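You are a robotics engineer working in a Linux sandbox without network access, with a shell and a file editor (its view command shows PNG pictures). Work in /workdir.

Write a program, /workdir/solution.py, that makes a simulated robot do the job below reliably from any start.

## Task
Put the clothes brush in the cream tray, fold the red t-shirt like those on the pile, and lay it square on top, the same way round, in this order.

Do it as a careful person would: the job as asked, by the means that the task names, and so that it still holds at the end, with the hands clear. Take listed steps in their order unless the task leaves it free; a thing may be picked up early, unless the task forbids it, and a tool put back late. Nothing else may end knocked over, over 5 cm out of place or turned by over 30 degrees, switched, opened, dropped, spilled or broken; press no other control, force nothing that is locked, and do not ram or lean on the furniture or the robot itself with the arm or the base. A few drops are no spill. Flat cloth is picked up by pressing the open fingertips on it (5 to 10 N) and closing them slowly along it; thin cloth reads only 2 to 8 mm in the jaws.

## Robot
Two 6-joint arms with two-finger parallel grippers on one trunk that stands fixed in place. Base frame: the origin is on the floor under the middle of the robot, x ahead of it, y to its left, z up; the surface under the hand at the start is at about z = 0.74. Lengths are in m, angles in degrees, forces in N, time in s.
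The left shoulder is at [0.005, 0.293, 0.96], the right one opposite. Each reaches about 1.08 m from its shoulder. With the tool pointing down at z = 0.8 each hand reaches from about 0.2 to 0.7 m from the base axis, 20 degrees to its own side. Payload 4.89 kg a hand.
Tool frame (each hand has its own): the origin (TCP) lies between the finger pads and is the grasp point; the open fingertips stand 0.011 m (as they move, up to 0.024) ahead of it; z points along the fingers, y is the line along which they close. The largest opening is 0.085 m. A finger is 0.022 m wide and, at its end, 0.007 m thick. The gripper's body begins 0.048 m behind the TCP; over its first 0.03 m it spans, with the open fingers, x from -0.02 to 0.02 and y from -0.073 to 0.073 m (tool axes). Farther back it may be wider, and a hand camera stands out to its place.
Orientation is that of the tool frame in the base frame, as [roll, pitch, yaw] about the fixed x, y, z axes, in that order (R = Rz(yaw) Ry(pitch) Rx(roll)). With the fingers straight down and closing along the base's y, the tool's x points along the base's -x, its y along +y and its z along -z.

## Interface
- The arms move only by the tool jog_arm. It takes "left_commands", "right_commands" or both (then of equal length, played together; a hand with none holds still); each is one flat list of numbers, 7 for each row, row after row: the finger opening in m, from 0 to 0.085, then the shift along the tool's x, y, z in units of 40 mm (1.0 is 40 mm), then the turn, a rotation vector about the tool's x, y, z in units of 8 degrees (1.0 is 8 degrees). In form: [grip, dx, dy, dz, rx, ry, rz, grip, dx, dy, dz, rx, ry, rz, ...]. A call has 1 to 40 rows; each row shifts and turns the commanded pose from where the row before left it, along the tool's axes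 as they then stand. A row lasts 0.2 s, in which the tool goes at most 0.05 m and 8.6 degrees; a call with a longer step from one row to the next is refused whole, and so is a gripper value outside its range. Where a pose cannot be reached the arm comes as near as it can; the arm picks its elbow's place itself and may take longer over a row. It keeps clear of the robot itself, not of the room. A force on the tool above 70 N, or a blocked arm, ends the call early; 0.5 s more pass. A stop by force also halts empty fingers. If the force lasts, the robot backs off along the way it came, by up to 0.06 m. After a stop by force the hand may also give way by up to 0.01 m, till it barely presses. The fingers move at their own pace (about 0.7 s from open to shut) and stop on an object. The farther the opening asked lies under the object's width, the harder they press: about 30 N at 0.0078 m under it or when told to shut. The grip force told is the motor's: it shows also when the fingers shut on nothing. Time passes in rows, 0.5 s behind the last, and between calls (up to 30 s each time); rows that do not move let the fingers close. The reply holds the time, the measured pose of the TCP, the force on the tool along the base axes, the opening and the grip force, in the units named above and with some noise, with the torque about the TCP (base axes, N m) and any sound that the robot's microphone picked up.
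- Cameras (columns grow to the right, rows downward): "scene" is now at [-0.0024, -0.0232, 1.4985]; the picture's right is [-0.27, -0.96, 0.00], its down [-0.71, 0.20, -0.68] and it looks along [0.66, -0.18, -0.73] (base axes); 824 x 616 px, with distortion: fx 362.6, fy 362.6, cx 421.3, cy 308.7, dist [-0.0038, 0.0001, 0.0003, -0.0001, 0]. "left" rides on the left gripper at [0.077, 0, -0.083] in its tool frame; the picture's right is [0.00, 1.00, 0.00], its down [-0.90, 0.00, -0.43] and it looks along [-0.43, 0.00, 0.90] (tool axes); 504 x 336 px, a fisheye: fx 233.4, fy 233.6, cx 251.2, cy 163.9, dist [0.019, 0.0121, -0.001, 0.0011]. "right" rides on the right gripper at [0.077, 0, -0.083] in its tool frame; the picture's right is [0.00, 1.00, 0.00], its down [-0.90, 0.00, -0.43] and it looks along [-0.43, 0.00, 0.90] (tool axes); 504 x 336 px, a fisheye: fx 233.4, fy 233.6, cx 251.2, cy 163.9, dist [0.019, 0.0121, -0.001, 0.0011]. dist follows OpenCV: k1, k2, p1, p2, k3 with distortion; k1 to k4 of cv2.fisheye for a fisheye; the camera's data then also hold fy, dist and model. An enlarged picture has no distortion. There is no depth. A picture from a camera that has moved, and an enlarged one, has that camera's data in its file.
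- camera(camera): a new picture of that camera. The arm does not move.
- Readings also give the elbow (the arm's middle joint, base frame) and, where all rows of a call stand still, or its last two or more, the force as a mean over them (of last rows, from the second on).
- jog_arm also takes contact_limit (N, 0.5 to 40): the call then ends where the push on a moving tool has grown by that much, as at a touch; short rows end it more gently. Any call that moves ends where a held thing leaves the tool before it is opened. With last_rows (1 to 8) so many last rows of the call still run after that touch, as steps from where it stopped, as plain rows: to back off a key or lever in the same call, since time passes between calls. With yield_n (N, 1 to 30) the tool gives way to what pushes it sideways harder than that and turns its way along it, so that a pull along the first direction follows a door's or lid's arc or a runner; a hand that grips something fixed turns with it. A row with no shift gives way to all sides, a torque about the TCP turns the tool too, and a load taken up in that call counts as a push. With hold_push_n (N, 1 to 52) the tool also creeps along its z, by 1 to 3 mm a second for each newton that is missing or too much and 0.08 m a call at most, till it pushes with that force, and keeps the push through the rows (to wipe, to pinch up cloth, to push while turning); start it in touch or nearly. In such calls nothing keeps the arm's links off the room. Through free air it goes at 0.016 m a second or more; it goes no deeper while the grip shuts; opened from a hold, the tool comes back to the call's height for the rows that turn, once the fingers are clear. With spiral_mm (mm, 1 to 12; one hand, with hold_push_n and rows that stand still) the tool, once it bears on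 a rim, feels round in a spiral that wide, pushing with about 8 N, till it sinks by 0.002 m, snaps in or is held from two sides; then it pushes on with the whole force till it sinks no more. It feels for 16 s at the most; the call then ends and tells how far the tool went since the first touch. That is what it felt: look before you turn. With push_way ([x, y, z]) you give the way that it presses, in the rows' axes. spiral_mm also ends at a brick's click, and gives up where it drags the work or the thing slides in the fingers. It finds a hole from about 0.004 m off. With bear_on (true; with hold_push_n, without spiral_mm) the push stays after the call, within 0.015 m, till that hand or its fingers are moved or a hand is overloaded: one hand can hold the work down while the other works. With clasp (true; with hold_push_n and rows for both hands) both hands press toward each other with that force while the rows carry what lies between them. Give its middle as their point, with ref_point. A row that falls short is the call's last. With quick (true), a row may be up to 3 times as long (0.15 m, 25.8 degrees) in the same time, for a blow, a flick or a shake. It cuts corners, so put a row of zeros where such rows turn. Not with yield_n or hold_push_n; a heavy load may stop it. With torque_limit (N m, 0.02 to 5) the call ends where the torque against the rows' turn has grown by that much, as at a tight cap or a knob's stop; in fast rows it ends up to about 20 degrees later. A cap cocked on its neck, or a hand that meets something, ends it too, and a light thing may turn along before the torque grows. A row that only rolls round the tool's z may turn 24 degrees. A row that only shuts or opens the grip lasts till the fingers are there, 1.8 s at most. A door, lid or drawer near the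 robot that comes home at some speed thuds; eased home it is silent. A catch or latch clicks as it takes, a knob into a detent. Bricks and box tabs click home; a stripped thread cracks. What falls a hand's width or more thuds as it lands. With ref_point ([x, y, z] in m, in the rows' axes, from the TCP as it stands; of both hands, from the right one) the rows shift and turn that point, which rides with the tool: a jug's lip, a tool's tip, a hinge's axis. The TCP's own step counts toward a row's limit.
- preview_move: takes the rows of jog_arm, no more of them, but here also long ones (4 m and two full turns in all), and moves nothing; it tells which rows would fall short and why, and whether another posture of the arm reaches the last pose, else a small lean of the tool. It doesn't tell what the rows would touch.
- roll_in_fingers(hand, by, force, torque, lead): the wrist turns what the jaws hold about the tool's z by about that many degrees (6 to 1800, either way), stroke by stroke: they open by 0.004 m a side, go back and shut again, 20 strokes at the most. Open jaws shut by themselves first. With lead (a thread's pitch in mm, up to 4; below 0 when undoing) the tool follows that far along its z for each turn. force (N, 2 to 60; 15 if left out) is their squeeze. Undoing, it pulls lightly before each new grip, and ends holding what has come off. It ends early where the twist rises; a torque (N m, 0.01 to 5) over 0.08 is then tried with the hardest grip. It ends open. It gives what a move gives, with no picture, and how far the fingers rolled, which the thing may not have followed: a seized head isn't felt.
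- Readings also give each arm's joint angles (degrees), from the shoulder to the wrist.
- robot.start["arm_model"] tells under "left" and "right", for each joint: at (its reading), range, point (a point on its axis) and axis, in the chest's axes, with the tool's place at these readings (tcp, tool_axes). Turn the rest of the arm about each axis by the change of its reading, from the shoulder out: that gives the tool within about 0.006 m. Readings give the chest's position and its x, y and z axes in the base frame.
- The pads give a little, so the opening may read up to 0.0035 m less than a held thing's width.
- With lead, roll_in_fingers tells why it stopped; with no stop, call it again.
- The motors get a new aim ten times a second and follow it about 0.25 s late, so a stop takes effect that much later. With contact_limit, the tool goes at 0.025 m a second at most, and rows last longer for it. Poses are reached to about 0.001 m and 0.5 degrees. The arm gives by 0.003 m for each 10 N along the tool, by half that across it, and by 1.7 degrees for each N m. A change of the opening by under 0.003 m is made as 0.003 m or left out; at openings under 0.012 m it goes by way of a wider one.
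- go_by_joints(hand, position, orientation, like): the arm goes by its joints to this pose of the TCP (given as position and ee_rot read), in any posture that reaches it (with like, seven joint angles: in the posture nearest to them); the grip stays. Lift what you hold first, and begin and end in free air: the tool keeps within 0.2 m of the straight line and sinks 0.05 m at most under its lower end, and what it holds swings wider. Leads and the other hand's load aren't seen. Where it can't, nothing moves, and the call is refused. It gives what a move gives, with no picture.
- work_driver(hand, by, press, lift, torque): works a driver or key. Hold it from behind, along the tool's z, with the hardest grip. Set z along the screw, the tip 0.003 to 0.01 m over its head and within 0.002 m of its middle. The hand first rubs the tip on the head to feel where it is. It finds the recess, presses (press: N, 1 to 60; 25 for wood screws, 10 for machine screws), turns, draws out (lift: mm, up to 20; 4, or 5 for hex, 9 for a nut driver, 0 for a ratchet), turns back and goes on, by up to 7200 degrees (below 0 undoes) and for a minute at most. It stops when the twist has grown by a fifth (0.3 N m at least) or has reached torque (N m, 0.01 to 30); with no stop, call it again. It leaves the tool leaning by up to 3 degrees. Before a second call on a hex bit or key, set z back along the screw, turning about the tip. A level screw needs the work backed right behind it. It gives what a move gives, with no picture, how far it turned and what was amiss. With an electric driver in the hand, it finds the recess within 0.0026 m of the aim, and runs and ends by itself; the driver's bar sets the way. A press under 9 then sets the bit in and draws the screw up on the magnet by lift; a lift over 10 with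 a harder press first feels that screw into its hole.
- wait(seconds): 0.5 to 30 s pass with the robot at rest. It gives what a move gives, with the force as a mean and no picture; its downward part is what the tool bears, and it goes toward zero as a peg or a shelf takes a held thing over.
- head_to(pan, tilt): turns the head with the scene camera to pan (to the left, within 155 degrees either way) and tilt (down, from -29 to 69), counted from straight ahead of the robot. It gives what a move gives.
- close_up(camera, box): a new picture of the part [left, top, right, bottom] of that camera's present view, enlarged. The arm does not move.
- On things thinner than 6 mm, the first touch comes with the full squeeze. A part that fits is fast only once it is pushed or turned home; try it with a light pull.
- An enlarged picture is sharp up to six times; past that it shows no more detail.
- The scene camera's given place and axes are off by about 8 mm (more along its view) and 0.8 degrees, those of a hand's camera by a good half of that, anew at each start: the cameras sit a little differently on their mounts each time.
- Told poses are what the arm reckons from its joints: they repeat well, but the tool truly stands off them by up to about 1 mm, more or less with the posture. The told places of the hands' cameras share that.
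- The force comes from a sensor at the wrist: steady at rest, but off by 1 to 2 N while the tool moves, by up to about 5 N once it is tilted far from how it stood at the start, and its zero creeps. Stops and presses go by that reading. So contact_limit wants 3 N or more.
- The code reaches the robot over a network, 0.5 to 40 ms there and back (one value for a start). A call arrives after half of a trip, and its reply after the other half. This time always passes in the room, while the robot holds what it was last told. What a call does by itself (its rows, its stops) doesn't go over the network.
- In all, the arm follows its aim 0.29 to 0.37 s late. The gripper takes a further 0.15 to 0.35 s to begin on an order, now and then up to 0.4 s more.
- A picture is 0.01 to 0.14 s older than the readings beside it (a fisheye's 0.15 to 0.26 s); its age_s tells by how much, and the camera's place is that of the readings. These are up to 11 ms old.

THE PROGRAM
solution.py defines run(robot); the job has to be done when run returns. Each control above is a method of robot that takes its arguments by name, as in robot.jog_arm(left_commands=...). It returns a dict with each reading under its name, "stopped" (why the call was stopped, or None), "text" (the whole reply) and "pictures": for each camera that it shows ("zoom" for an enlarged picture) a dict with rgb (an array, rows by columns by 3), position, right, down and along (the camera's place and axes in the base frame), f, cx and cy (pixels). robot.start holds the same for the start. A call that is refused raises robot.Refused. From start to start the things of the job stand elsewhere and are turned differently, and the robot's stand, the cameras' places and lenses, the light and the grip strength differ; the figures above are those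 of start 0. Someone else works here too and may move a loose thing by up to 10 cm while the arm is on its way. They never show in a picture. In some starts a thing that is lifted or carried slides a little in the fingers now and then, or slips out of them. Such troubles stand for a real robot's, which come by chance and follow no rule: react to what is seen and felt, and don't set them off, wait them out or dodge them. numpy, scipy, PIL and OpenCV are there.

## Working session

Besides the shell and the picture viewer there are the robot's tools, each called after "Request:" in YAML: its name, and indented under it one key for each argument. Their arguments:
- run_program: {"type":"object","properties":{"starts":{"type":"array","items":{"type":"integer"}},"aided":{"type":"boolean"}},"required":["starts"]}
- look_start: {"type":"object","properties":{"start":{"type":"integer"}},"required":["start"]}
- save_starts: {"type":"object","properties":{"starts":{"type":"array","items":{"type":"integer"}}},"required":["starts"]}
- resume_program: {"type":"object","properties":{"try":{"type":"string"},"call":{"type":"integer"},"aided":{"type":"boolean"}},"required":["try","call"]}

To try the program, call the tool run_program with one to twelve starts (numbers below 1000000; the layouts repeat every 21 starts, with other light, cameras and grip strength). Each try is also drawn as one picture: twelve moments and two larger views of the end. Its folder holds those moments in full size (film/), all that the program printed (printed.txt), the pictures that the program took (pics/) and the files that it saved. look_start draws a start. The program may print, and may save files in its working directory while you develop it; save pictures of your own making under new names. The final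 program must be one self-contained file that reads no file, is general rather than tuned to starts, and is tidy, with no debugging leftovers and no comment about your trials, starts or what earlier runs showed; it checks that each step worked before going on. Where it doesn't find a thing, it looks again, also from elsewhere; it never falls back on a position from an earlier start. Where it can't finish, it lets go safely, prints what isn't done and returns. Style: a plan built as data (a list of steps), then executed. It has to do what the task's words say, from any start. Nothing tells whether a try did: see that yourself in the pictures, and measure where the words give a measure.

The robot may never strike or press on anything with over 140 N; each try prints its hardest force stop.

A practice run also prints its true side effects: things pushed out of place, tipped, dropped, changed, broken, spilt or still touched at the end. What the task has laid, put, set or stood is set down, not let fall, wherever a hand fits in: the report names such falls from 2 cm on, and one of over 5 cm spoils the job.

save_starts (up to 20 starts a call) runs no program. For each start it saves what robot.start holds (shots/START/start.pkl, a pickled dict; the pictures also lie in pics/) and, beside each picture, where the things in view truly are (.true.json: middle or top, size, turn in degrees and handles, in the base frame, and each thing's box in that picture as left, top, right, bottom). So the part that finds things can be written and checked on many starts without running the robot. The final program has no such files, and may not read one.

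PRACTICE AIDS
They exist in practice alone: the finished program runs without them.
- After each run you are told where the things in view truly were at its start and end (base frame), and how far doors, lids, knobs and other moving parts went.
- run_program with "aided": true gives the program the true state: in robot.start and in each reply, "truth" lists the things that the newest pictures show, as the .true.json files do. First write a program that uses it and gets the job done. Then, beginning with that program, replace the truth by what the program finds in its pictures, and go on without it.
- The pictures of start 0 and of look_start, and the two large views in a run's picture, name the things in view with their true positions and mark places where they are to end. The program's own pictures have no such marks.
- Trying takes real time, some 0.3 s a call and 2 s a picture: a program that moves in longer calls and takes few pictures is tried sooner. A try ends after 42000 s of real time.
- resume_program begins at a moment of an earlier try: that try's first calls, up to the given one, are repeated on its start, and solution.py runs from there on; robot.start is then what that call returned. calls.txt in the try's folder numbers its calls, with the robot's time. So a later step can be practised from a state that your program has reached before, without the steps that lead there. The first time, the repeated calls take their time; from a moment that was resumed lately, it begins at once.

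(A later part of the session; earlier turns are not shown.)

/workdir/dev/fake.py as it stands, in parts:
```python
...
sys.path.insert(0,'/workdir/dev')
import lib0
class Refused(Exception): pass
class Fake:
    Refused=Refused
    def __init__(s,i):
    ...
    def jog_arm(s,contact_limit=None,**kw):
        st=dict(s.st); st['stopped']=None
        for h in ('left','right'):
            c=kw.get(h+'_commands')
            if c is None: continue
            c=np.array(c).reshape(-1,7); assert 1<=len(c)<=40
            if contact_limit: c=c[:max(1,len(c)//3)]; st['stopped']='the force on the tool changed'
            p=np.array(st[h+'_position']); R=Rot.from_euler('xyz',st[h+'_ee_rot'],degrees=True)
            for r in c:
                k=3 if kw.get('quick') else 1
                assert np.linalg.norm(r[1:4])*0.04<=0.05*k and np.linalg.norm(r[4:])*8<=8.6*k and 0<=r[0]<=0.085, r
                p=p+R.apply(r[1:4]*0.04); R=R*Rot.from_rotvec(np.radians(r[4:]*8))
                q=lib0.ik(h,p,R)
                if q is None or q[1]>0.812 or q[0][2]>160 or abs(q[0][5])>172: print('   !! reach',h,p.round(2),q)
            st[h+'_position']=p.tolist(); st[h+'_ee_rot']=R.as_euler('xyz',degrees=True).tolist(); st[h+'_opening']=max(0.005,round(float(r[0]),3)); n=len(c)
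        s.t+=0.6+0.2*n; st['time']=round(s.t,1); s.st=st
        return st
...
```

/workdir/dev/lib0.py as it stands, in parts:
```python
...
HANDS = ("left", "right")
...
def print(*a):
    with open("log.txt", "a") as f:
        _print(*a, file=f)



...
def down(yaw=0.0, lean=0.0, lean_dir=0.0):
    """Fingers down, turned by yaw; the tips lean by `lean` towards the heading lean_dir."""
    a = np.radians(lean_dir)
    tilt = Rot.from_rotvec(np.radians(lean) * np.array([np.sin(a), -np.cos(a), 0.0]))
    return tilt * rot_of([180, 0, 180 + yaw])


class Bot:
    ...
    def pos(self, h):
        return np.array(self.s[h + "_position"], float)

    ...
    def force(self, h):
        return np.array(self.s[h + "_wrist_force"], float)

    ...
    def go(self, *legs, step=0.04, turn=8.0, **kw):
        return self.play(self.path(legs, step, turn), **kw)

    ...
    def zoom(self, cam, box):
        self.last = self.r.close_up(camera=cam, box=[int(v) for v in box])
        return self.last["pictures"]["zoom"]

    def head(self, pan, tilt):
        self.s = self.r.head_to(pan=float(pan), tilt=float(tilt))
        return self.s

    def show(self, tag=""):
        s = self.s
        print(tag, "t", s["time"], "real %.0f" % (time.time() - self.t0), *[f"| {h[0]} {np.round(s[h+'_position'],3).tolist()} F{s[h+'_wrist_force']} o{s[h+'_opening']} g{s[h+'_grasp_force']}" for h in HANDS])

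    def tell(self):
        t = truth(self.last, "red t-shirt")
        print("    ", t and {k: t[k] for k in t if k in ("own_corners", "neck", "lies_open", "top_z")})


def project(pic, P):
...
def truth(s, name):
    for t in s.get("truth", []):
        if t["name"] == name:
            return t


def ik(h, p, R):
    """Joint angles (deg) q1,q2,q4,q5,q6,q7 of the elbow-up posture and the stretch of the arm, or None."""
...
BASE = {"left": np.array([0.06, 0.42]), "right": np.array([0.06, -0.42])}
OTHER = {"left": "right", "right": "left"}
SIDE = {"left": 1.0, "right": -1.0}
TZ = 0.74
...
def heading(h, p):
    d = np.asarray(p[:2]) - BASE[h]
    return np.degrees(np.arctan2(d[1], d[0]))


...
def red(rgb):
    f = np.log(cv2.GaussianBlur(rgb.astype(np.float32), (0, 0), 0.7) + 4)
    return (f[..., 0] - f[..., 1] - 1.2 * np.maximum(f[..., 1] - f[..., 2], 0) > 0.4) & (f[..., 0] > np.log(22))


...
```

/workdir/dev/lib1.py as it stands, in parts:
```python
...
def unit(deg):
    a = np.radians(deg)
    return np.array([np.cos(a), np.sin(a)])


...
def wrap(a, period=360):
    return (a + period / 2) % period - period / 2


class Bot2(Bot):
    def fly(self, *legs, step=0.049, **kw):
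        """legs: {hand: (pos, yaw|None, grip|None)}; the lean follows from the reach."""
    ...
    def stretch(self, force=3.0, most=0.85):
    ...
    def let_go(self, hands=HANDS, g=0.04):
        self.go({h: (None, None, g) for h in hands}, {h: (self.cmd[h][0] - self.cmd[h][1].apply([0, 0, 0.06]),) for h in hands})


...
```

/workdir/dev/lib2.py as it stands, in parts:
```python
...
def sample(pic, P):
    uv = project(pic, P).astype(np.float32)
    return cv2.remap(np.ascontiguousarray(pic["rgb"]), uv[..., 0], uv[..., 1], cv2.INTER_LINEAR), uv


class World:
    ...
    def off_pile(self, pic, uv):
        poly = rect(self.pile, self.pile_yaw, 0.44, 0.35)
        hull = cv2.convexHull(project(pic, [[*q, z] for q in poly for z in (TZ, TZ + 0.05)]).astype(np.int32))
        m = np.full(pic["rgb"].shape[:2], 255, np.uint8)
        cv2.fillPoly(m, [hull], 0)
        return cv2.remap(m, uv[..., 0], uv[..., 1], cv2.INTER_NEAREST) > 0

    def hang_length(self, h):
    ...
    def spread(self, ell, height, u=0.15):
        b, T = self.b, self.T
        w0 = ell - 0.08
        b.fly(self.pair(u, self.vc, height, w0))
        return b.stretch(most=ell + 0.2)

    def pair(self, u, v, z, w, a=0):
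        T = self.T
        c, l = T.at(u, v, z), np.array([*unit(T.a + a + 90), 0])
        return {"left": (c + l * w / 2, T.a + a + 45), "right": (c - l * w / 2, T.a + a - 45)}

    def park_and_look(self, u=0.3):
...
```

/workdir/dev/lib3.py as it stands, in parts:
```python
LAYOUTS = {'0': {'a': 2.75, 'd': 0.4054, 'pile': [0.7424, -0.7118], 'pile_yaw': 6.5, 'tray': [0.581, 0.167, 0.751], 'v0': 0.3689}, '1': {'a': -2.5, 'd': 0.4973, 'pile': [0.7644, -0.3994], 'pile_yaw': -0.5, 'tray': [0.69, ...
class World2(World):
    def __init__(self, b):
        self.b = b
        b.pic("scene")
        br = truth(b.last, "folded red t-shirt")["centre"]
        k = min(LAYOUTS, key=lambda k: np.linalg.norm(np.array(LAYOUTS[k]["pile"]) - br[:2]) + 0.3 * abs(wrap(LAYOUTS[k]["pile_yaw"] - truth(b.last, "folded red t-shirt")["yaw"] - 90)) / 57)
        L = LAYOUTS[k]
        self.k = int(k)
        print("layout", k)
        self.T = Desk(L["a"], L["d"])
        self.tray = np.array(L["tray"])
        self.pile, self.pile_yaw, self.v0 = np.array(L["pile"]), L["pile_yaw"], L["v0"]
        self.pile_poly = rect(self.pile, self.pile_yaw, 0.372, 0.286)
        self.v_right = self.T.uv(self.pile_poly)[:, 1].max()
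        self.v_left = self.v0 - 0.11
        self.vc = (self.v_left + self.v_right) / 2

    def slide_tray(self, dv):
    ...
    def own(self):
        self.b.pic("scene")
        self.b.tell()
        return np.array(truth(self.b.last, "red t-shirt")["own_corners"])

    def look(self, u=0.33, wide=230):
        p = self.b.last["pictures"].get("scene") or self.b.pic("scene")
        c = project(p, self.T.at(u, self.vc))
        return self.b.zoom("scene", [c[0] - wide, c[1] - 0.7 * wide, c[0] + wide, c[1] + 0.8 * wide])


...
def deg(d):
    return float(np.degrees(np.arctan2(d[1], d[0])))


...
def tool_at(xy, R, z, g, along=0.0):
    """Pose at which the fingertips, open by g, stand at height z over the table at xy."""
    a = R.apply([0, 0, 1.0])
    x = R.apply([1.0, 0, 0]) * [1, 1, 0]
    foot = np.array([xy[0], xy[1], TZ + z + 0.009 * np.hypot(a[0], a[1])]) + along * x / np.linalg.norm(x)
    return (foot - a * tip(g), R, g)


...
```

View /tmp/m.png

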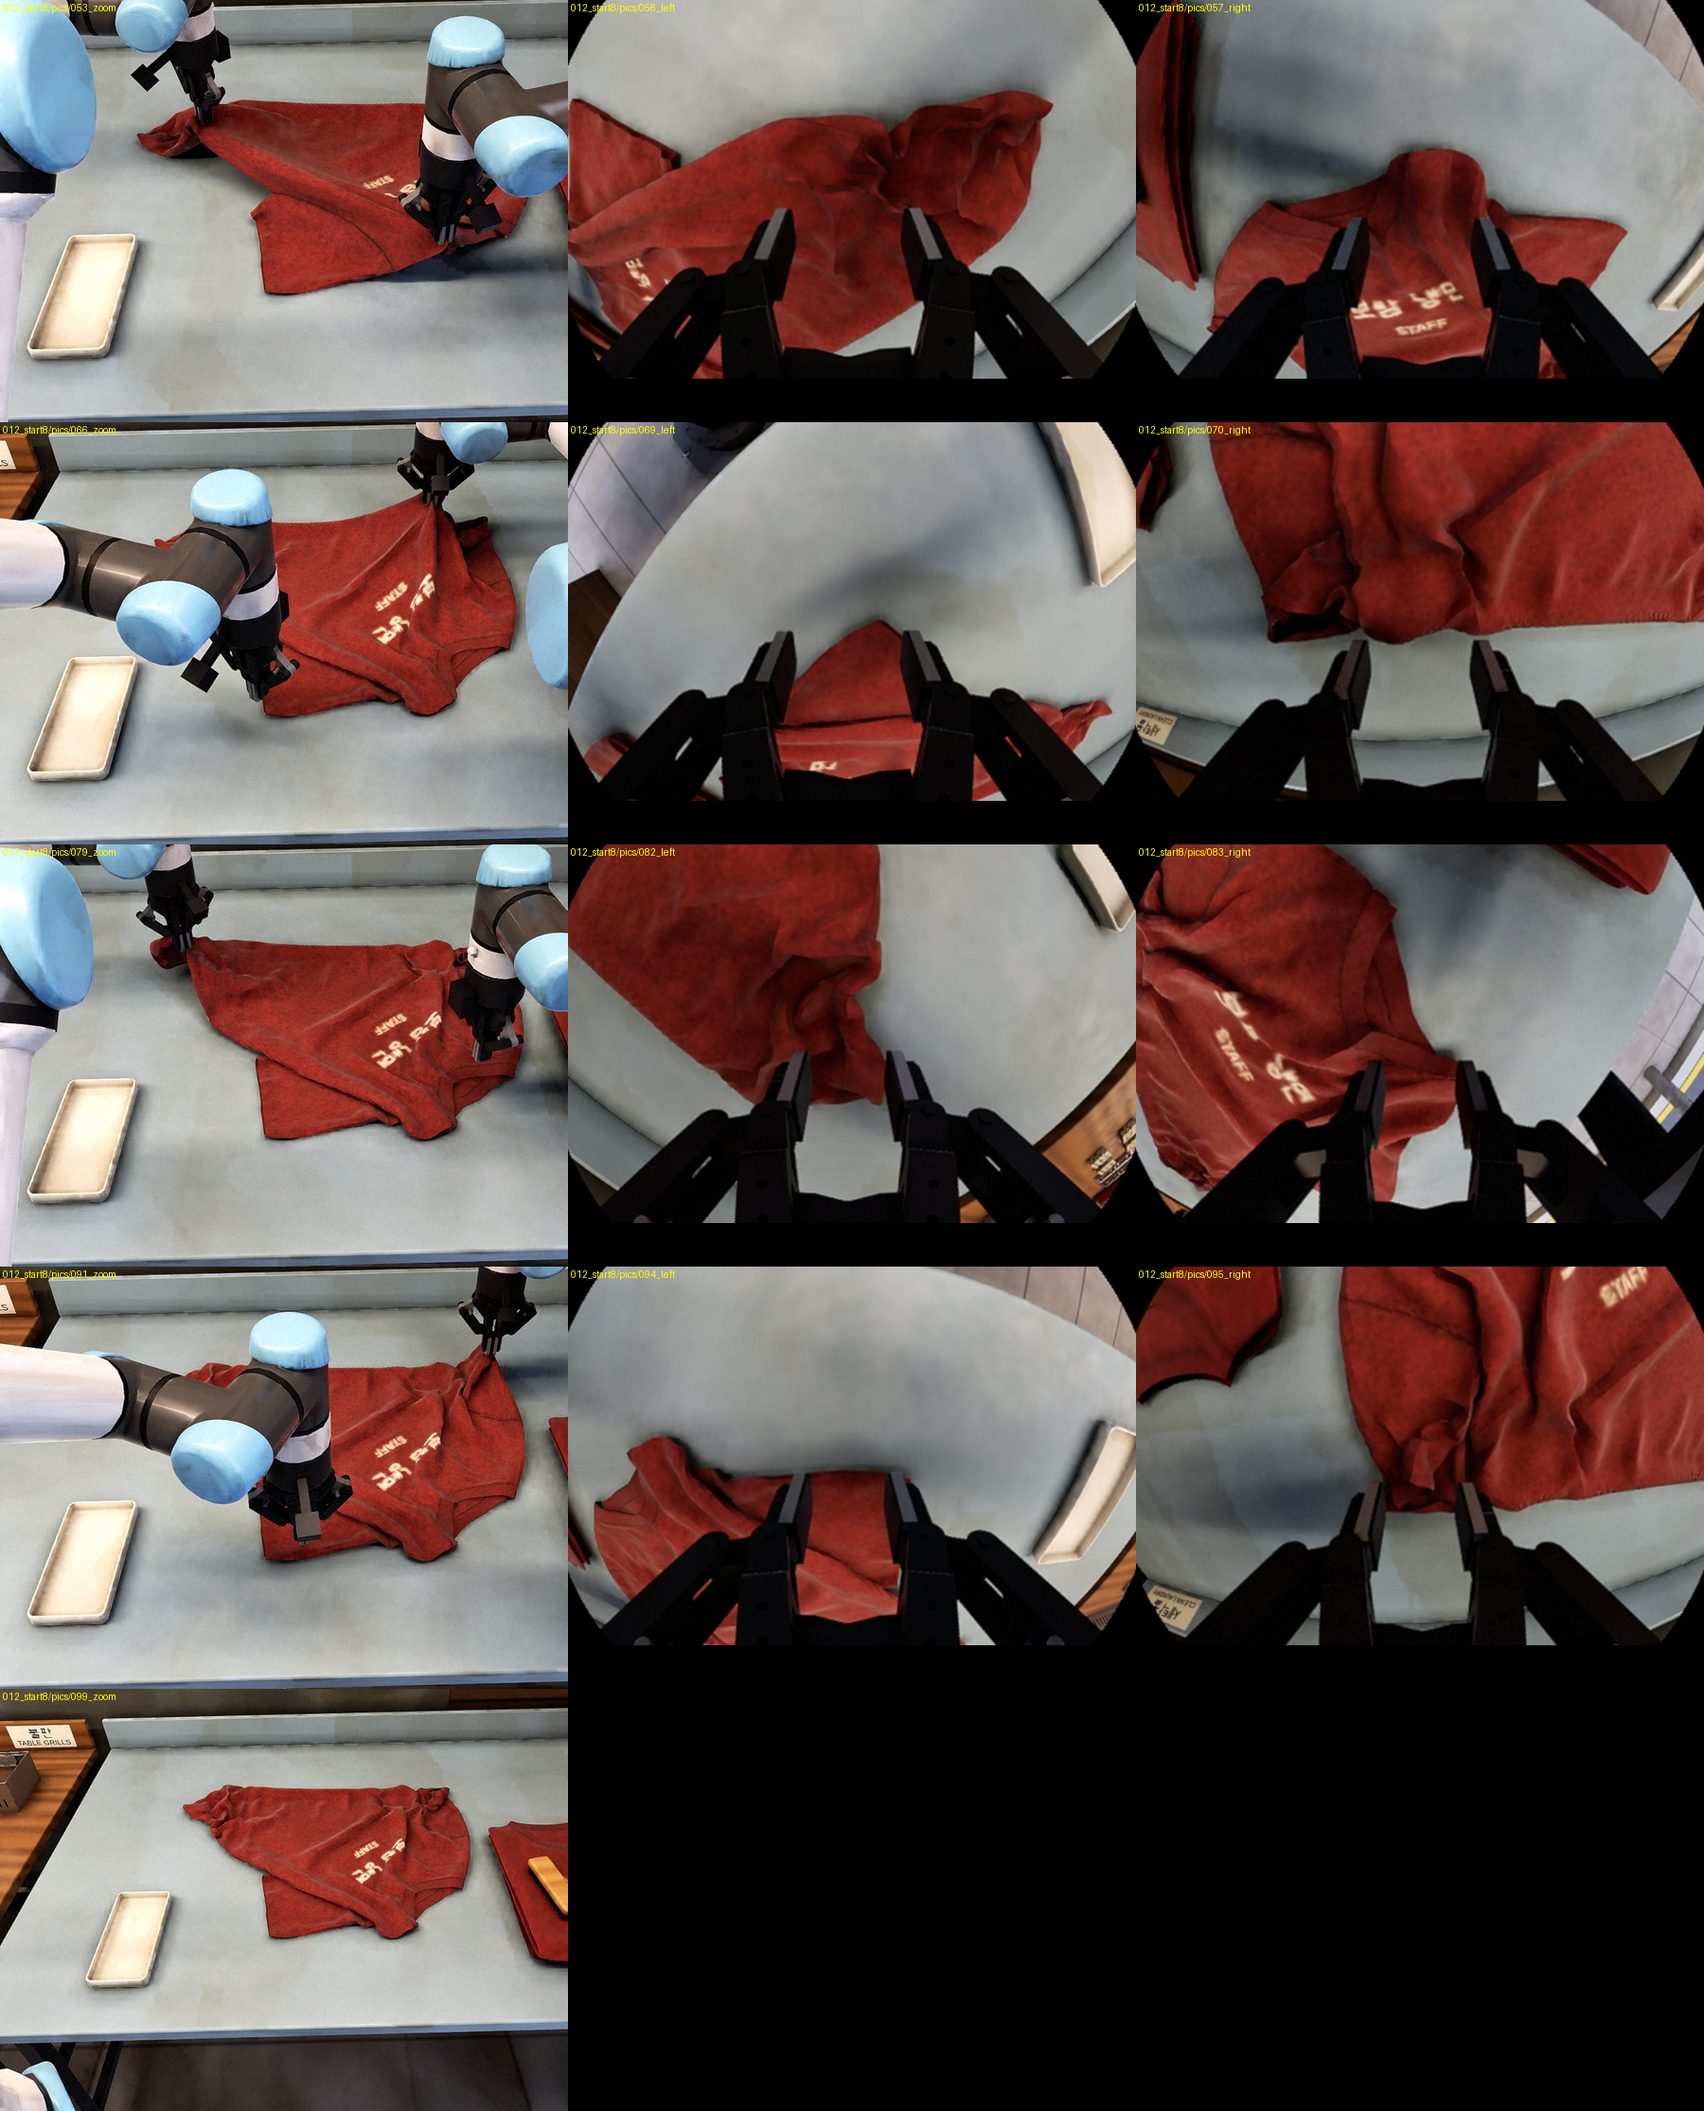

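```bash
cd /workdir
cat > dev/lib4.py <<'EOF'


def body(h, p, R):
    """Spheres (x, y, z, radius) that cover the arm at this tool pose, or None out of reach."""
    k = ik(h, p, R)
    if k is None:
        return None
    q = np.radians(k[0])
    s = SIDE[h]
    f = np.array([np.cos(q[0]), -s * np.sin(q[0]), 0])
    n = np.array([np.sin(q[0]), s * np.cos(q[0]), 0])
    up = np.array([0, 0, 1.0])
    sh = np.array([*BASE[h], 0.96])
    el = sh + 0.425 * (np.sin(q[1]) * f + np.cos(q[1]) * up)
    w1 = el + 0.392 * (np.sin(q[1] + q[2]) * f + np.cos(q[1] + q[2]) * up)
    x, y, z = R.as_matrix().T
    p = np.asarray(p, float)
    w2, w3 = w1 - 0.134 * n, p - 0.242 * z
    a5 = (w3 - w2) / 0.1
    links = [(sh - 0.138 * n, el - 0.138 * n, 0.062, 8), (el - 0.15 * n, el + 0.01 * n, 0.066, 4), (el, w1, 0.048, 10), (w1 + 0.01 * n, w2, 0.048, 4),
             (w2 - 0.025 * a5, w3, 0.048, 4), (w3 - 0.025 * z, p - 0.09 * z, 0.045, 6), (p - 0.06 * z - 0.04 * y, p - 0.06 * z + 0.04 * y, 0.025, 4),
             (p - 0.03 * z, p + 0.008 * z, 0.016, 3), (p - 0.095 * z + 0.04 * x, p - 0.092 * z + 0.082 * x, 0.022, 2)]
    return np.vstack([np.c_[np.linspace(a, c, m), np.full(m, r)] for a, c, r, m in links])


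def gap(A, B):
    return float((np.linalg.norm(A[:, None, :3] - B[None, :, :3], axis=2) - A[:, None, 3] - B[None, :, 3]).min())


def grasp_options(h, xy, yaw, z=TZ + 0.02, over=0.04, spread=90):
    p = np.array([xy[0], xy[1], z])
    out = []
    for dev in np.arange(-spread, spread + 1, 15):
        y0 = heading(h, p) + wrap(yaw + dev - heading(h, p), 180)
        for y in (y0, y0 - 180 * np.sign(y0 - heading(h, p))):
            if abs(y - heading(h, p)) > 125:
                continue
            for lean in (0, 10, 20, 30, 40, -15, -30):
                R = down(y, lean, y)
                k = ik(h, p + [0, 0, over], R)
                if k and 0.25 < k[1] < 0.805:
                    out.append((abs(dev) + 0.7 * abs(lean) + 0.1 * abs(y - heading(h, p)), y, lean, R, body(h, p, R)))
    return sorted(out, key=lambda o: o[0])


def choose_poses(grasps, want=0.05):
    opts = {h: grasp_options(h, *grasps[h])[:40] for h in grasps}
    if len(opts) == 1:
        return {h: o[0][1:4] for h, o in opts.items()}
    best = min(((a[0] + c[0] + 2000 * max(0, want - gap(a[4], c[4])), a, c) for a in opts["left"] for c in opts["right"]), key=lambda t: t[0])
    print("   poses cost %.0f gap %.3f" % (best[0], gap(best[1][4], best[2][4])))
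    return {"left": best[1][1:4], "right": best[2][1:4]}


def pinch3(b, grasps, g0=0.05, rows=4, force=7.0, z0=0.0, over=0.04, fly=True):
    poses = choose_poses(grasps)
    z = {h: z0 for h in grasps}
    at = lambda dz, g, s=0.0: {h: tool_at(grasps[h][0], poses[h][2], z[h] + dz, g, s) for h in grasps}
    if fly:
        b.fly({h: (at(over + 0.04, g0)[h][0], poses[h][0], g0) for h in poses})
    b.go(at(over, g0), dict(at(0.01, g0), step=0.03), at(0.003, g0), at(0.0, g0), step=0.049, turn=8.5)
    log = []
    for _ in range(6):
        f = {h: b.force(h)[2] for h in grasps}
        log.append([round(v, 1) for v in f.values()])
        if all(abs(v - force) < 0.4 * force for v in f.values()):
            break
        for h in grasps:
            z[h] -= np.clip((force - f[h]) * 0.0003, -0.004, 0.003)
        b.go(at(0, g0))
    legs = [at(0.0003 * k / rows, g0 * (1 - k / rows), 0.0012 * (k % 2)) for k in range(1, rows + 1)]
    legs += [at(0.0005, 0, 0.0012 * (k % 2)) for k in range(rows + 1, rows + 4)]
    b.go(*legs)
    print("pinch3", {h: (round(poses[h][0]), poses[h][1], "z %.4f" % z[h], b.force(h)[2], b.s[h + "_opening"], b.s[h + "_grasp_force"]) for h in poses}, log, "t", b.s["time"])
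    return {h: (np.asarray(grasps[h][0]), poses[h][2], z[h]) for h in grasps}


def carry(b, h, a, ya, za, c, yc, zc):
    """Brush from a (long axis ya, top za) to c."""
    ya = heading(h, a) + wrap(ya - heading(h, a), 180)
    yc = ya + wrap(yc - ya, 180)
    for lean in range(0, 46, 5):
        ks = [ik(h, [*q, z + 0.05], down(y, lean, y)) for q, y, z in ((a, ya, za), (c, yc, zc))]
        if all(k and k[1] < 0.805 for k in ks):
            break
    else:
        return False
    if b is None:
        return True
    Ra, Rc = down(ya, lean, ya), down(yc, lean, yc)
    pa, pc = np.array([*a, za - 0.002]), np.array([*c, zc - 0.002])
    b.fly({h: (pa + [0, 0, 0.12], ya, 0.075)})
    b.go({h: (pa + [0, 0, 0.05], Ra)}, {h: (pa,), "step": 0.025}, {h: (None, None, 0.03)})
    b.show("brush held")
    top = max(za, zc) + 0.05
    b.go({h: ([*a, top],)}, {h: ([*(np.asarray(a) + c) / 2, top + 0.13], down((ya + yc) / 2, lean, (ya + yc) / 2))}, {h: ([*c, top], Rc)}, {h: (pc + [0, 0, 0.008],), "step": 0.03})
    b.go({h: (pc - [0, 0, 0.006],)}, step=0.004, contact_limit=3)
    b.go({h: (None, None, 0.056)}, {h: (b.cmd[h][0] + [0, 0, 0.06],)})
    return True


def brush_step(b, W):
    T = W.T
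    br, tr = truth(b.last, "clothes brush"), truth(b.last, "cream tray")
    a, ya, c, yc = np.array(br["centre"][:2]), br["yaw"] + 90, np.array(tr["centre"][:2]), tr["yaw"] + 90
    for h in HANDS:
        if carry(None, h, a, ya, 0.809, c, yc, 0.774):
            b.fly({OTHER[h]: ([0.45, -SIDE[h] * 0.75, 1.1],)})
            carry(b, h, a, ya, 0.809, c, yc, 0.774)
            b.fly({h: ([0.5, SIDE[h] * 0.4, 1.0], 0)})
            return
    m = T.at(0.085, T.uv(c)[1] - 0.17)[:2]
    b.fly({"left": ([0.45, 0.7, 1.1],)})
    carry(b, "right", a, ya, 0.809, m, T.a + 20, 0.77)
    b.fly({"right": ([0.5, -0.4, 1.0], 0)})
    carry(b, "left", m, T.a + 20, 0.77, c, yc, 0.774)
    b.fly({"left": ([0.5, 0.4, 1.0], 0)})


def regrasp2(b, W, h, height):
    T, o = W.T, OTHER[h]
    v = np.clip(0.0, W.v_right + 0.27, W.v_left - 0.27)
    spot = T.at(max(0.14, 0.55 - T.d), v)
    way = np.array([*unit(T.a + SIDE[h] * 62), 0])
    wait = spot + np.array([*(-0.1 * T.n - SIDE[h] * 0.4 * T.l), 0.25])
    up = spot - 0.06 * way + [0, 0, height]
    p = b.cmd[h][0]
    b.fly({h: ([p[0], p[1], max(p[2], TZ + 0.45)],), o: (wait, heading(o, wait), 0.05)}, {h: (up, heading(h, up))})
    ell = W.hang_length(h)
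    end = spot + 0.28 * way + [0, 0, max(ell - 0.19, 0.15)]
    b.fly({h: (spot - 0.06 * way + [0, 0, min(height, ell + 0.04)],)}, {h: (end,), "step": 0.04})
    pic = b.pic("scene"); b.tell()
    u = project(pic, spot + 0.03 * way)
    pic = b.zoom("scene", [u[0] - 120, u[1] - 100, u[0] + 120, u[1] + 80])
    X, Y = np.meshgrid(spot[0] + np.arange(-0.22, 0.22, 0.002), spot[1] + np.arange(-0.22, 0.22, 0.002), indexing="ij")
    rgb, uv = sample(pic, np.dstack([X, Y, np.full_like(X, TZ + 0.005)]))
    m = cv2.morphologyEx((red(rgb) & W.off_pile(pic, uv)).astype(np.uint8), cv2.MORPH_OPEN, np.ones((3, 3))) > 0
    P = np.stack([X[m], Y[m]], 1)
    root = (spot + 0.4 * way)[:2]
    k = np.argmax(np.linalg.norm(P - root, axis=1) * ((P - spot[:2]) @ way[:2] < 0.15))
    d = P[np.linalg.norm(P - P[k], axis=1) < 0.05].mean(0) - P[k]
    d /= np.linalg.norm(d)
    print("hang %.3f tip" % ell, P[k])
    pinch3(b, {o: (P[k] + 0.028 * d, deg(d))}, g0=0.05, over=0.03, z0=0.001)
    return ell


def lay(b, W, w, ell, u_tail, v, stop, g=0.0):
    """Both hands w apart, cloth hanging ell below them: lay it away from the robot until `stop` of it is still in the air."""
    T = W.T
    u0 = max(0.44 - T.d, u_tail - 0.1)
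    hold = lambda u, z: {h: (T.at(u, v + SIDE[h] * w / 2, z), T.a + SIDE[h] * g) for h in HANDS}
    legs = [hold(u0, ell + 0.04), hold(u_tail + 0.16, ell - 0.06), hold(u_tail + 0.33, ell - 0.22), hold(u_tail + ell - stop + 0.03, stop + 0.02)]
    return legs, hold
EOF
cat > dev/mk.sh <<'EOF'
#!/bin/bash
cd /workdir; cat dev/lib0.py dev/lib1.py dev/lib2.py dev/lib3.py dev/lib4.py "$@" > solution.py
EOF
cat > dev/e10.py <<'EOF'


def lift_to(b, first, z=0.3):
    b.fly({h: (b.cmd[h][0] + [0, 0, 0.06],) for h in HANDS}, {h: ([*(0.75 * b.cmd[h][0][:2] + 0.25 * first[h][0][:2]), TZ + z],) for h in HANDS}, first)


def run(robot):
    b = Bot2(robot)
    W = World2(b)
    T = W.T
    heap = np.array(truth(b.last, "red t-shirt")["centre"])
    brush_step(b, W)
    c = T.at(0.3, W.vc)
    b.head(np.degrees(np.arctan2(c[1], c[0])), 38)
    b.pic("scene")
    if truth(b.last, "cream tray") is None:
        b.last = robot.start
    W.slide_tray(0.17)
    b.fly({"right": ([heap[0], heap[1], 0.95], heading("right", heap), 0.06), "left": ([0.5, 0.5, 1.05],)}, {"right": ([heap[0], heap[1], 0.85],)})
    b.go({"right": (None, None, 0.0)})
    regrasp2(b, W, "right", 0.75)
    p, q = b.cmd["right"][0], b.cmd["left"][0]
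    b.fly({"right": ([p[0], p[1] - 0.05, p[2] - 0.1],), "left": (q + [0, 0.08, 0.3],)})
    b.go({"right": (None, None, 0.07)})
    ell = regrasp2(b, W, "left", 0.86)
    v = np.clip(0.0, W.v_right + 0.37, W.v_left - 0.3)
    W.vc = v
    w = W.spread(ell, 0.6) - 0.025
    um = 1.04 - T.d
    for k in range(2):
        b.pic("scene"); b.tell()
        C = np.array(truth(b.last, "red t-shirt")["own_corners"])
        near = {h: int(np.argmin(np.linalg.norm(C - b.pos(h), axis=1))) for h in HANDS}
        ell = b.pos("left")[2] - C[:, 2].min()
        print("holding", near, "ell %.3f" % ell)
        ut = max(0.07, 0.5 - T.d)
        legs, hold = lay(b, W, w, ell, ut, v, 0.2, g=30)
        b.fly(*legs[:3], hold(min(um, ut + ell), 0.06), step=0.045)
        b.fly({h: (b.cmd[h][0] - [0, SIDE[h] * 0.012, 0.02],) for h in HANDS})
        b.let_go()
        W.park_and_look()
        C = np.array(truth(b.last, "red t-shirt")["own_corners"])
        if sorted(near.values()) == [2, 3] or k == 1:
            break
        mid = np.array(truth(b.last, "red t-shirt")["centre"][:2])
        gr = {}
        for h, i in (("left", 3), ("right", 2)):
            d = (mid - C[i, :2]) / np.linalg.norm(mid - C[i, :2])
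            gr[h] = (C[i, :2] + 0.025 * d, deg(d))
        if C[3, 1] < C[2, 1]:
            print("wrong parity")
            return
        pinch3(b, gr, z0=0.001)
        lift_to(b, W.pair(0.15, v, 0.62, 0.6))
        w = b.stretch(most=0.75) - 0.025
    L, R = (C[0, :2], C[1, :2]) if T.uv(C[0])[1] > T.uv(C[1])[1] else (C[1, :2], C[0, :2])
    a = deg(L - R) - 90
    sp = pinch3(b, {"left": (L + 0.018 * unit(a), a), "right": (R + 0.018 * unit(a), a)}, g0=0.04)
    w = np.linalg.norm(L - R)
    ut = max(0.07, 0.46 - T.d)
    legs, hold = lay(b, W, w, 0.675, ut, v, 0.3)
    lift_to(b, hold(0.22, 0.72), 0.4)
    b.fly(legs[0])
    W.own()
    b.fly(*legs[1:], step=0.04)
    C = W.own()
    W.look(u=0.2, wide=170)
    neck = np.array(truth(b.last, "red t-shirt")["neck"][:2])
    un = T.uv(neck)[0] - 0.018
    b.fly(hold(un + 0.15, 0.1), hold(un + 0.09, 0.045), hold(un + 0.05, 0.032), step=0.04)
    b.let_go(g=0.03)
    W.park_and_look()
EOF
dev/mk.sh dev/e10.py
python3 - <<'EOF'
s=open('/workdir/dev/fake.py').read()
s=s.replace("import lib0\n","import lib0\nG={}\nexec(''.join(open('/workdir/dev/lib%d.py'%i).read() for i in range(5)),G)\n")
s=s.replace("        for h in ('left','right'):\n            c=kw","        tr={h:[(np.array(st[h+'_position']),Rot.from_euler('xyz',st[h+'_ee_rot'],degrees=True))] for h in ('left','right')}\n        for h in ('left','right'):\n            c=kw")
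s=s.replace("                q=lib0.ik(h,p,R)\n","                q=lib0.ik(h,p,R); tr[h].append((p,R))\n")
s=s.replace("        s.t+=0.6","        gs=[]\n        for k in range(1,n+1):\n            B=[G['body'](h,*tr[h][min(k,len(tr[h])-1)]) for h in tr]\n            if B[0] is not None and B[1] is not None: gs.append((G['gap'](*B),k))\n        if gs and min(gs)[0]<0.02: print('   !! arms',np.round(min(gs),3),'t',s.t,[tr[h][min(min(gs)[1],len(tr[h])-1)][0].round(2) for h in tr])\n        s.t+=0.6")
open('/workdir/dev/fake.py','w').write(s)
EOF
python3 dev/fake.py 8 19 1 0 2>&1 | cut -c1-170 | awk '!/!! reach/ || c++<12' | head -60; rm -f log.txt
```

```text
--- start 8
   !! arms [ 0.013 12.   ] t 109.29999999999995 [array([0.86, 0.16, 0.77]), array([0.87, 0.03, 0.77])]
   !! arms [0.013 1.   ] t 112.29999999999995 [array([0.86, 0.16, 0.77]), array([0.87, 0.03, 0.77])]
   !! arms [0.015 2.   ] t 113.49999999999996 [array([0.82, 0.16, 0.91]), array([0.82, 0.02, 0.91])]
--- start 19
   !! arms [ 0.003 14.   ] t 84.69999999999997 [array([0.55, 0.04, 0.84]), array([ 0.42, -0.01,  0.84])]
   !! arms [0.006 5.   ] t 97.09999999999997 [array([0.55, 0.04, 0.78]), array([ 0.42, -0.01,  0.78])]
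   !! arms [ 0.018 15.   ] t 104.49999999999997 [array([0.86, 0.12, 1.09]), array([ 0.85, -0.02,  1.09])]
   !! arms [0.008 6.   ] t 108.29999999999997 [array([0.83, 0.12, 0.84]), array([ 0.82, -0.02,  0.84])]
   !! arms [0.008 3.   ] t 111.09999999999997 [array([0.73, 0.13, 0.83]), array([ 0.72, -0.01,  0.83])]
   !! arms [0.008 2.   ] t 112.29999999999997 [array([0.69, 0.13, 0.91]), array([ 0.68, -0.01,  0.91])]
--- start 1
   !! arms [ 0.019 18.   ] t 95.89999999999998 [array([0.69, 0.21, 0.84]), array([0.82, 0.15, 0.84])]
   !! reach right [1.05 0.04 0.9 ] None
   !! reach right [1.06 0.04 0.87] None
   !! reach right [1.08 0.04 0.84] None
   !! reach right [1.06 0.04 0.82] None
   !! reach right [1.04 0.04 0.8 ] None
   !! reach right [1.02 0.04 0.78] None
--- start 0
Traceback (most recent call last):
  File "/workdir/dev/fake.py", line 45, in <module>
    print('--- start',i); runpy.run_path('/workdir/solution.py')['run'](Fake(int(i)))
                          ~~~~~~~~~~~~~~~~~~~~~~~~~~~~~~~~~~~~~~~~~~~~~^^^^^^^^^^^^^^
  File "/workdir/solution.py", line 767, in run
    regrasp2(b, W, "right", 0.75)
    ~~~~~~~~^^^^^^^^^^^^^^^^^^^^^
  File "/workdir/solution.py", line 721, in regrasp2
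    ell = W.hang_length(h)
  File "/workdir/solution.py", line 421, in hang_length
    return 0.004 * rows.max()
                   ~~~~~~~~^^
ValueError: zero-size array to reduction operation maximum which has no identity
```

```bash
cd /workdir && python3 - <<'EOF'
s=open('dev/lib3.py').read()
a=s.index('        br = truth(b.last, "folded red t-shirt")["centre"]'); c=s.index('        L = LAYOUTS[k]')
s=s[:a]+'''        t = truth(b.last, "folded red t-shirt") or truth(b.r.start, "folded red t-shirt")
        if b.s["time"] > 1:
            k = min(LAYOUTS, key=lambda k: np.linalg.norm(np.array(LAYOUTS[k]["pile"]) - t["centre"][:2]) + 0.3 * abs(wrap(LAYOUTS[k]["pile_yaw"] - t["yaw"] - 90)) / 57)
        else:
            k = min(LAYOUTS, key=lambda k: np.linalg.norm(np.array(LAYOUTS[k]["tray"]) - truth(b.r.start, "cream tray")["centre"]))
'''+s[c:]
open('dev/lib3.py','w').write(s)
s=open('dev/e10.py').read()
s=s.replace('    heap = np.array(truth(b.last','    b.last = robot.start\n    heap = np.array(truth(b.last').replace("um = 1.04","um = 1.02")
open('dev/e10.py','w').write(s)
EOF
dev/mk.sh dev/e10.py; python3 dev/fake.py 8 19 9 14 1 13 2>&1 | grep -v arms | cut -c1-170 | head -30; rm -f log.txt
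```

```text
--- start 8
--- start 19
--- start 9
--- start 14
--- start 1
   !! reach right [1.05 0.04 0.9 ] None
   !! reach right [1.06 0.04 0.87] None
   !! reach right [1.08 0.04 0.84] None
   !! reach right [1.06 0.04 0.82] None
   !! reach right [1.04 0.04 0.8 ] None
   !! reach right [1.02 0.04 0.78] None
--- start 13
```

Request:
run_program:
  starts: [8,19,9,14,1,13]
  aided: true

```text
start 8: the program ran to its end; ended at 142 s after 69 calls; force stops 0; side effects: staff tray was pushed out of place; picture: runs/013_start8/film.png
truly, at the start (base frame, m): clothes brush middle [0.658, -0.372, 0.794], turned -76.0 degrees; staff tray top [0.553, 0.391, 0.744], turned -86.0 degrees; red t-shirt middle [0.704, 0.03, 0.781], its own corners (two of the hem, then the upper outer ends) [[0.578, 0.097, 0.742], [0.707, 0.048, 0.741], [0.606, -0.031, 0.743], [0.649, 0.12, 0.741]], the middle of its top edge [0.841, -0.003, 0.749], 13% lying open; folded red t-shirt middle [0.702, -0.436, 0.769], turned -87.0 degrees; folded red t-shirt middle [0.72, -0.444, 0.749], turned -89.0 degrees; cream tray middle [0.553, 0.391, 0.751], turned -86.0 degrees
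truly, at the end (base frame, m): clothes brush middle [0.538, 0.559, 0.759], turned -86.0 degrees; staff tray top [0.539, 0.56, 0.744], turned -86.0 degrees; red t-shirt middle [0.696, 0.079, 0.749], its own corners (two of the hem, then the upper outer ends) [[0.538, 0.29, 0.753], [0.576, -0.151, 0.758], [0.67, -0.185, 0.741], [0.618, 0.315, 0.753]], the middle of its top edge [0.5, 0.06, 0.742], 47% lying open; cream tray middle [0.539, 0.56, 0.751], turned -86.0 degrees; folded red t-shirt middle [0.702, -0.436, 0.769], turned -87.0 degrees; folded red t-shirt middle [0.72, -0.444, 0.749], turned -89.0 degrees

start 19: the program ran to its end; ended at 150 s after 68 calls; force stops 0; side effects: staff tray was pushed out of place; picture: runs/013_start19/film.png
truly, at the start (base frame, m): clothes brush middle [0.57, -0.381, 0.794], turned -82.0 degrees; staff tray top [0.502, 0.41, 0.744], turned -94.0 degrees; red t-shirt middle [0.559, 0.029, 0.781], its own corners (two of the hem, then the upper outer ends) [[0.417, 0.024, 0.742], [0.553, 0.047, 0.741], [0.505, -0.073, 0.743], [0.467, 0.08, 0.741]], the middle of its top edge [0.694, 0.069, 0.749], 13% lying open; folded red t-shirt middle [0.608, -0.449, 0.769], turned -93.0 degrees; cream tray middle [0.502, 0.41, 0.751], turned -94.0 degrees; folded red t-shirt middle [0.625, -0.458, 0.749], turned -95.0 degrees
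truly, at the end (base frame, m): clothes brush middle [0.51, 0.578, 0.759], turned -95.0 degrees; staff tray top [0.512, 0.58, 0.744], turned -94.0 degrees; red t-shirt middle [0.721, 0.063, 0.749], its own corners (two of the hem, then the upper outer ends) [[0.585, 0.291, 0.742], [0.568, -0.167, 0.742], [0.653, -0.201, 0.741], [0.664, 0.324, 0.751]], the middle of its top edge [0.532, 0.08, 0.742], 47% lying open; cream tray middle [0.512, 0.58, 0.751], turned -94.0 degrees; folded red t-shirt middle [0.608, -0.449, 0.769], turned -93.0 degrees; folded red t-shirt middle [0.625, -0.458, 0.749], turned -95.0 degrees

start 9: the program ran to its end; ended at 157 s after 78 calls; force stops 0; side effects: staff tray was pushed out of place; picture: runs/013_start9/film.png
truly, at the start (base frame, m): clothes brush middle [0.743, -0.421, 0.794], turned -97.0 degrees; staff tray top [0.615, 0.416, 0.744], turned -89.0 degrees; red t-shirt middle [0.665, -0.023, 0.781], its own corners (two of the hem, then the upper outer ends) [[0.524, 0.0, 0.742], [0.663, -0.005, 0.741], [0.591, -0.112, 0.743], [0.585, 0.044, 0.741]], the middle of its top edge [0.805, -0.012, 0.749], 13% lying open; cream tray middle [0.615, 0.416, 0.751], turned -89.0 degrees
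truly, at the end (base frame, m): clothes brush middle [0.634, 0.583, 0.759], turned -89.0 degrees; staff tray top [0.612, 0.584, 0.744], turned -89.0 degrees; red t-shirt middle [0.733, 0.047, 0.748], its own corners (two of the hem, then the upper outer ends) [[0.6, 0.284, 0.742], [0.61, -0.173, 0.75], [0.775, -0.199, 0.749], [0.655, 0.312, 0.743]], the middle of its top edge [0.536, -0.001, 0.742], 47% lying open; cream tray middle [0.612, 0.584, 0.751], turned -89.0 degrees; folded red t-shirt middle [0.761, -0.497, 0.769], turned -108.0 degrees

start 14: the program ran to its end; ended at 140 s after 71 calls; force stops 0; side effects: staff tray was pushed out of place; picture: runs/013_start14/film.png
truly, at the start (base frame, m): clothes brush middle [0.612, -0.324, 0.794], turned -93.0 degrees; staff tray top [0.454, 0.354, 0.744], turned -91.0 degrees; red t-shirt middle [0.578, 0.013, 0.781], its own corners (two of the hem, then the upper outer ends) [[0.444, 0.064, 0.742], [0.579, 0.031, 0.741], [0.488, -0.06, 0.743], [0.513, 0.095, 0.741]], the middle of its top edge [0.717, -0.004, 0.749], 13% lying open; folded red t-shirt middle [0.635, -0.398, 0.769], turned -104.0 degrees; folded red t-shirt middle [0.648, -0.406, 0.749], turned -106.0 degrees; cream tray middle [0.454, 0.354, 0.751], turned -91.0 degrees
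truly, at the end (base frame, m): clothes brush middle [0.451, 0.521, 0.759], turned -91.0 degrees; staff tray top [0.454, 0.524, 0.744], turned -91.0 degrees; red t-shirt middle [0.618, 0.391, 0.762], its own corners (two of the hem, then the upper outer ends) [[0.503, 0.393, 0.766], [0.599, 0.359, 0.78], [0.58, 0.295, 0.756], [0.579, 0.376, 0.776]], the middle of its top edge [0.45, 0.446, 0.742], 18% lying open; cream tray middle [0.454, 0.524, 0.751], turned -91.0 degrees; folded red t-shirt middle [0.635, -0.398, 0.769], turned -104.0 degrees; ceramic stone middle [0.64, 0.822, 0.748], turned -96.0 degrees; folded red t-shirt middle [0.648, -0.406, 0.749], turned -106.0 degrees; ceramic stone middle [0.642, 0.9, 0.748], turned -96.0 degrees; ceramic stone middle [0.72, 0.82, 0.748], turned -86.0 degrees; ceramic stone middle [0.722, 0.898, 0.748], turned -86.0 degrees

start 1: the program ran to its end; ended at 157 s after 74 calls; force stops 0; side effects: staff tray was pushed out of place; picture: runs/013_start1/film.png
truly, at the start (base frame, m): clothes brush middle [0.723, -0.331, 0.794], turned -80.0 degrees; staff tray top [0.69, 0.476, 0.744], turned -93.0 degrees; red t-shirt middle [0.809, 0.129, 0.781], its own corners (two of the hem, then the upper outer ends) [[0.68, 0.189, 0.742], [0.812, 0.147, 0.741], [0.714, 0.063, 0.743], [0.75, 0.215, 0.741]], the middle of its top edge [0.948, 0.102, 0.749], 13% lying open; cream tray middle [0.69, 0.476, 0.751], turned -93.0 degrees; folded red t-shirt middle [0.763, -0.399, 0.769], turned -91.0 degrees
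truly, at the end (base frame, m): clothes brush middle [0.697, 0.644, 0.759], turned -94.0 degrees; staff tray top [0.698, 0.646, 0.744], turned -93.0 degrees; red t-shirt middle [0.832, 0.118, 0.748], its own corners (two of the hem, then the upper outer ends) [[0.702, 0.354, 0.742], [0.674, -0.113, 0.746], [0.84, -0.151, 0.742], [0.75, 0.366, 0.752]], the middle of its top edge [0.641, 0.125, 0.742], 49% lying open; cream tray middle [0.698, 0.646, 0.751], turned -93.0 degrees; folded red t-shirt middle [0.763, -0.399, 0.769], turned -91.0 degrees

start 13: the program ran to its end; ended at 147 s after 70 calls; force stops 0; side effects: staff tray was pushed out of place; picture: runs/013_start13/film.png
truly, at the start (base frame, m): clothes brush middle [0.743, -0.393, 0.794], turned -95.0 degrees; staff tray top [0.651, 0.353, 0.744], turned -91.0 degrees; red t-shirt middle [0.703, -0.018, 0.781], its own corners (two of the hem, then the upper outer ends) [[0.576, 0.047, 0.742], [0.706, 0.001, 0.741], [0.606, -0.08, 0.743], [0.647, 0.071, 0.741]], the middle of its top edge [0.84, -0.049, 0.749], 13% lying open; cream tray middle [0.651, 0.353, 0.751], turned -91.0 degrees
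truly, at the end (base frame, m): clothes brush middle [0.651, 0.516, 0.759], turned -91.0 degrees; staff tray top [0.652, 0.515, 0.744], turned -91.0 degrees; red t-shirt middle [0.672, 0.321, 0.76], its own corners (two of the hem, then the upper outer ends) [[0.565, 0.337, 0.766], [0.666, 0.251, 0.756], [0.547, 0.216, 0.751], [0.665, 0.379, 0.777]], the middle of its top edge [0.494, 0.4, 0.767], 21% lying open; cream tray middle [0.652, 0.515, 0.751], turned -91.0 degrees; folded red t-shirt middle [0.764, -0.469, 0.769], turned -106.0 degrees
```

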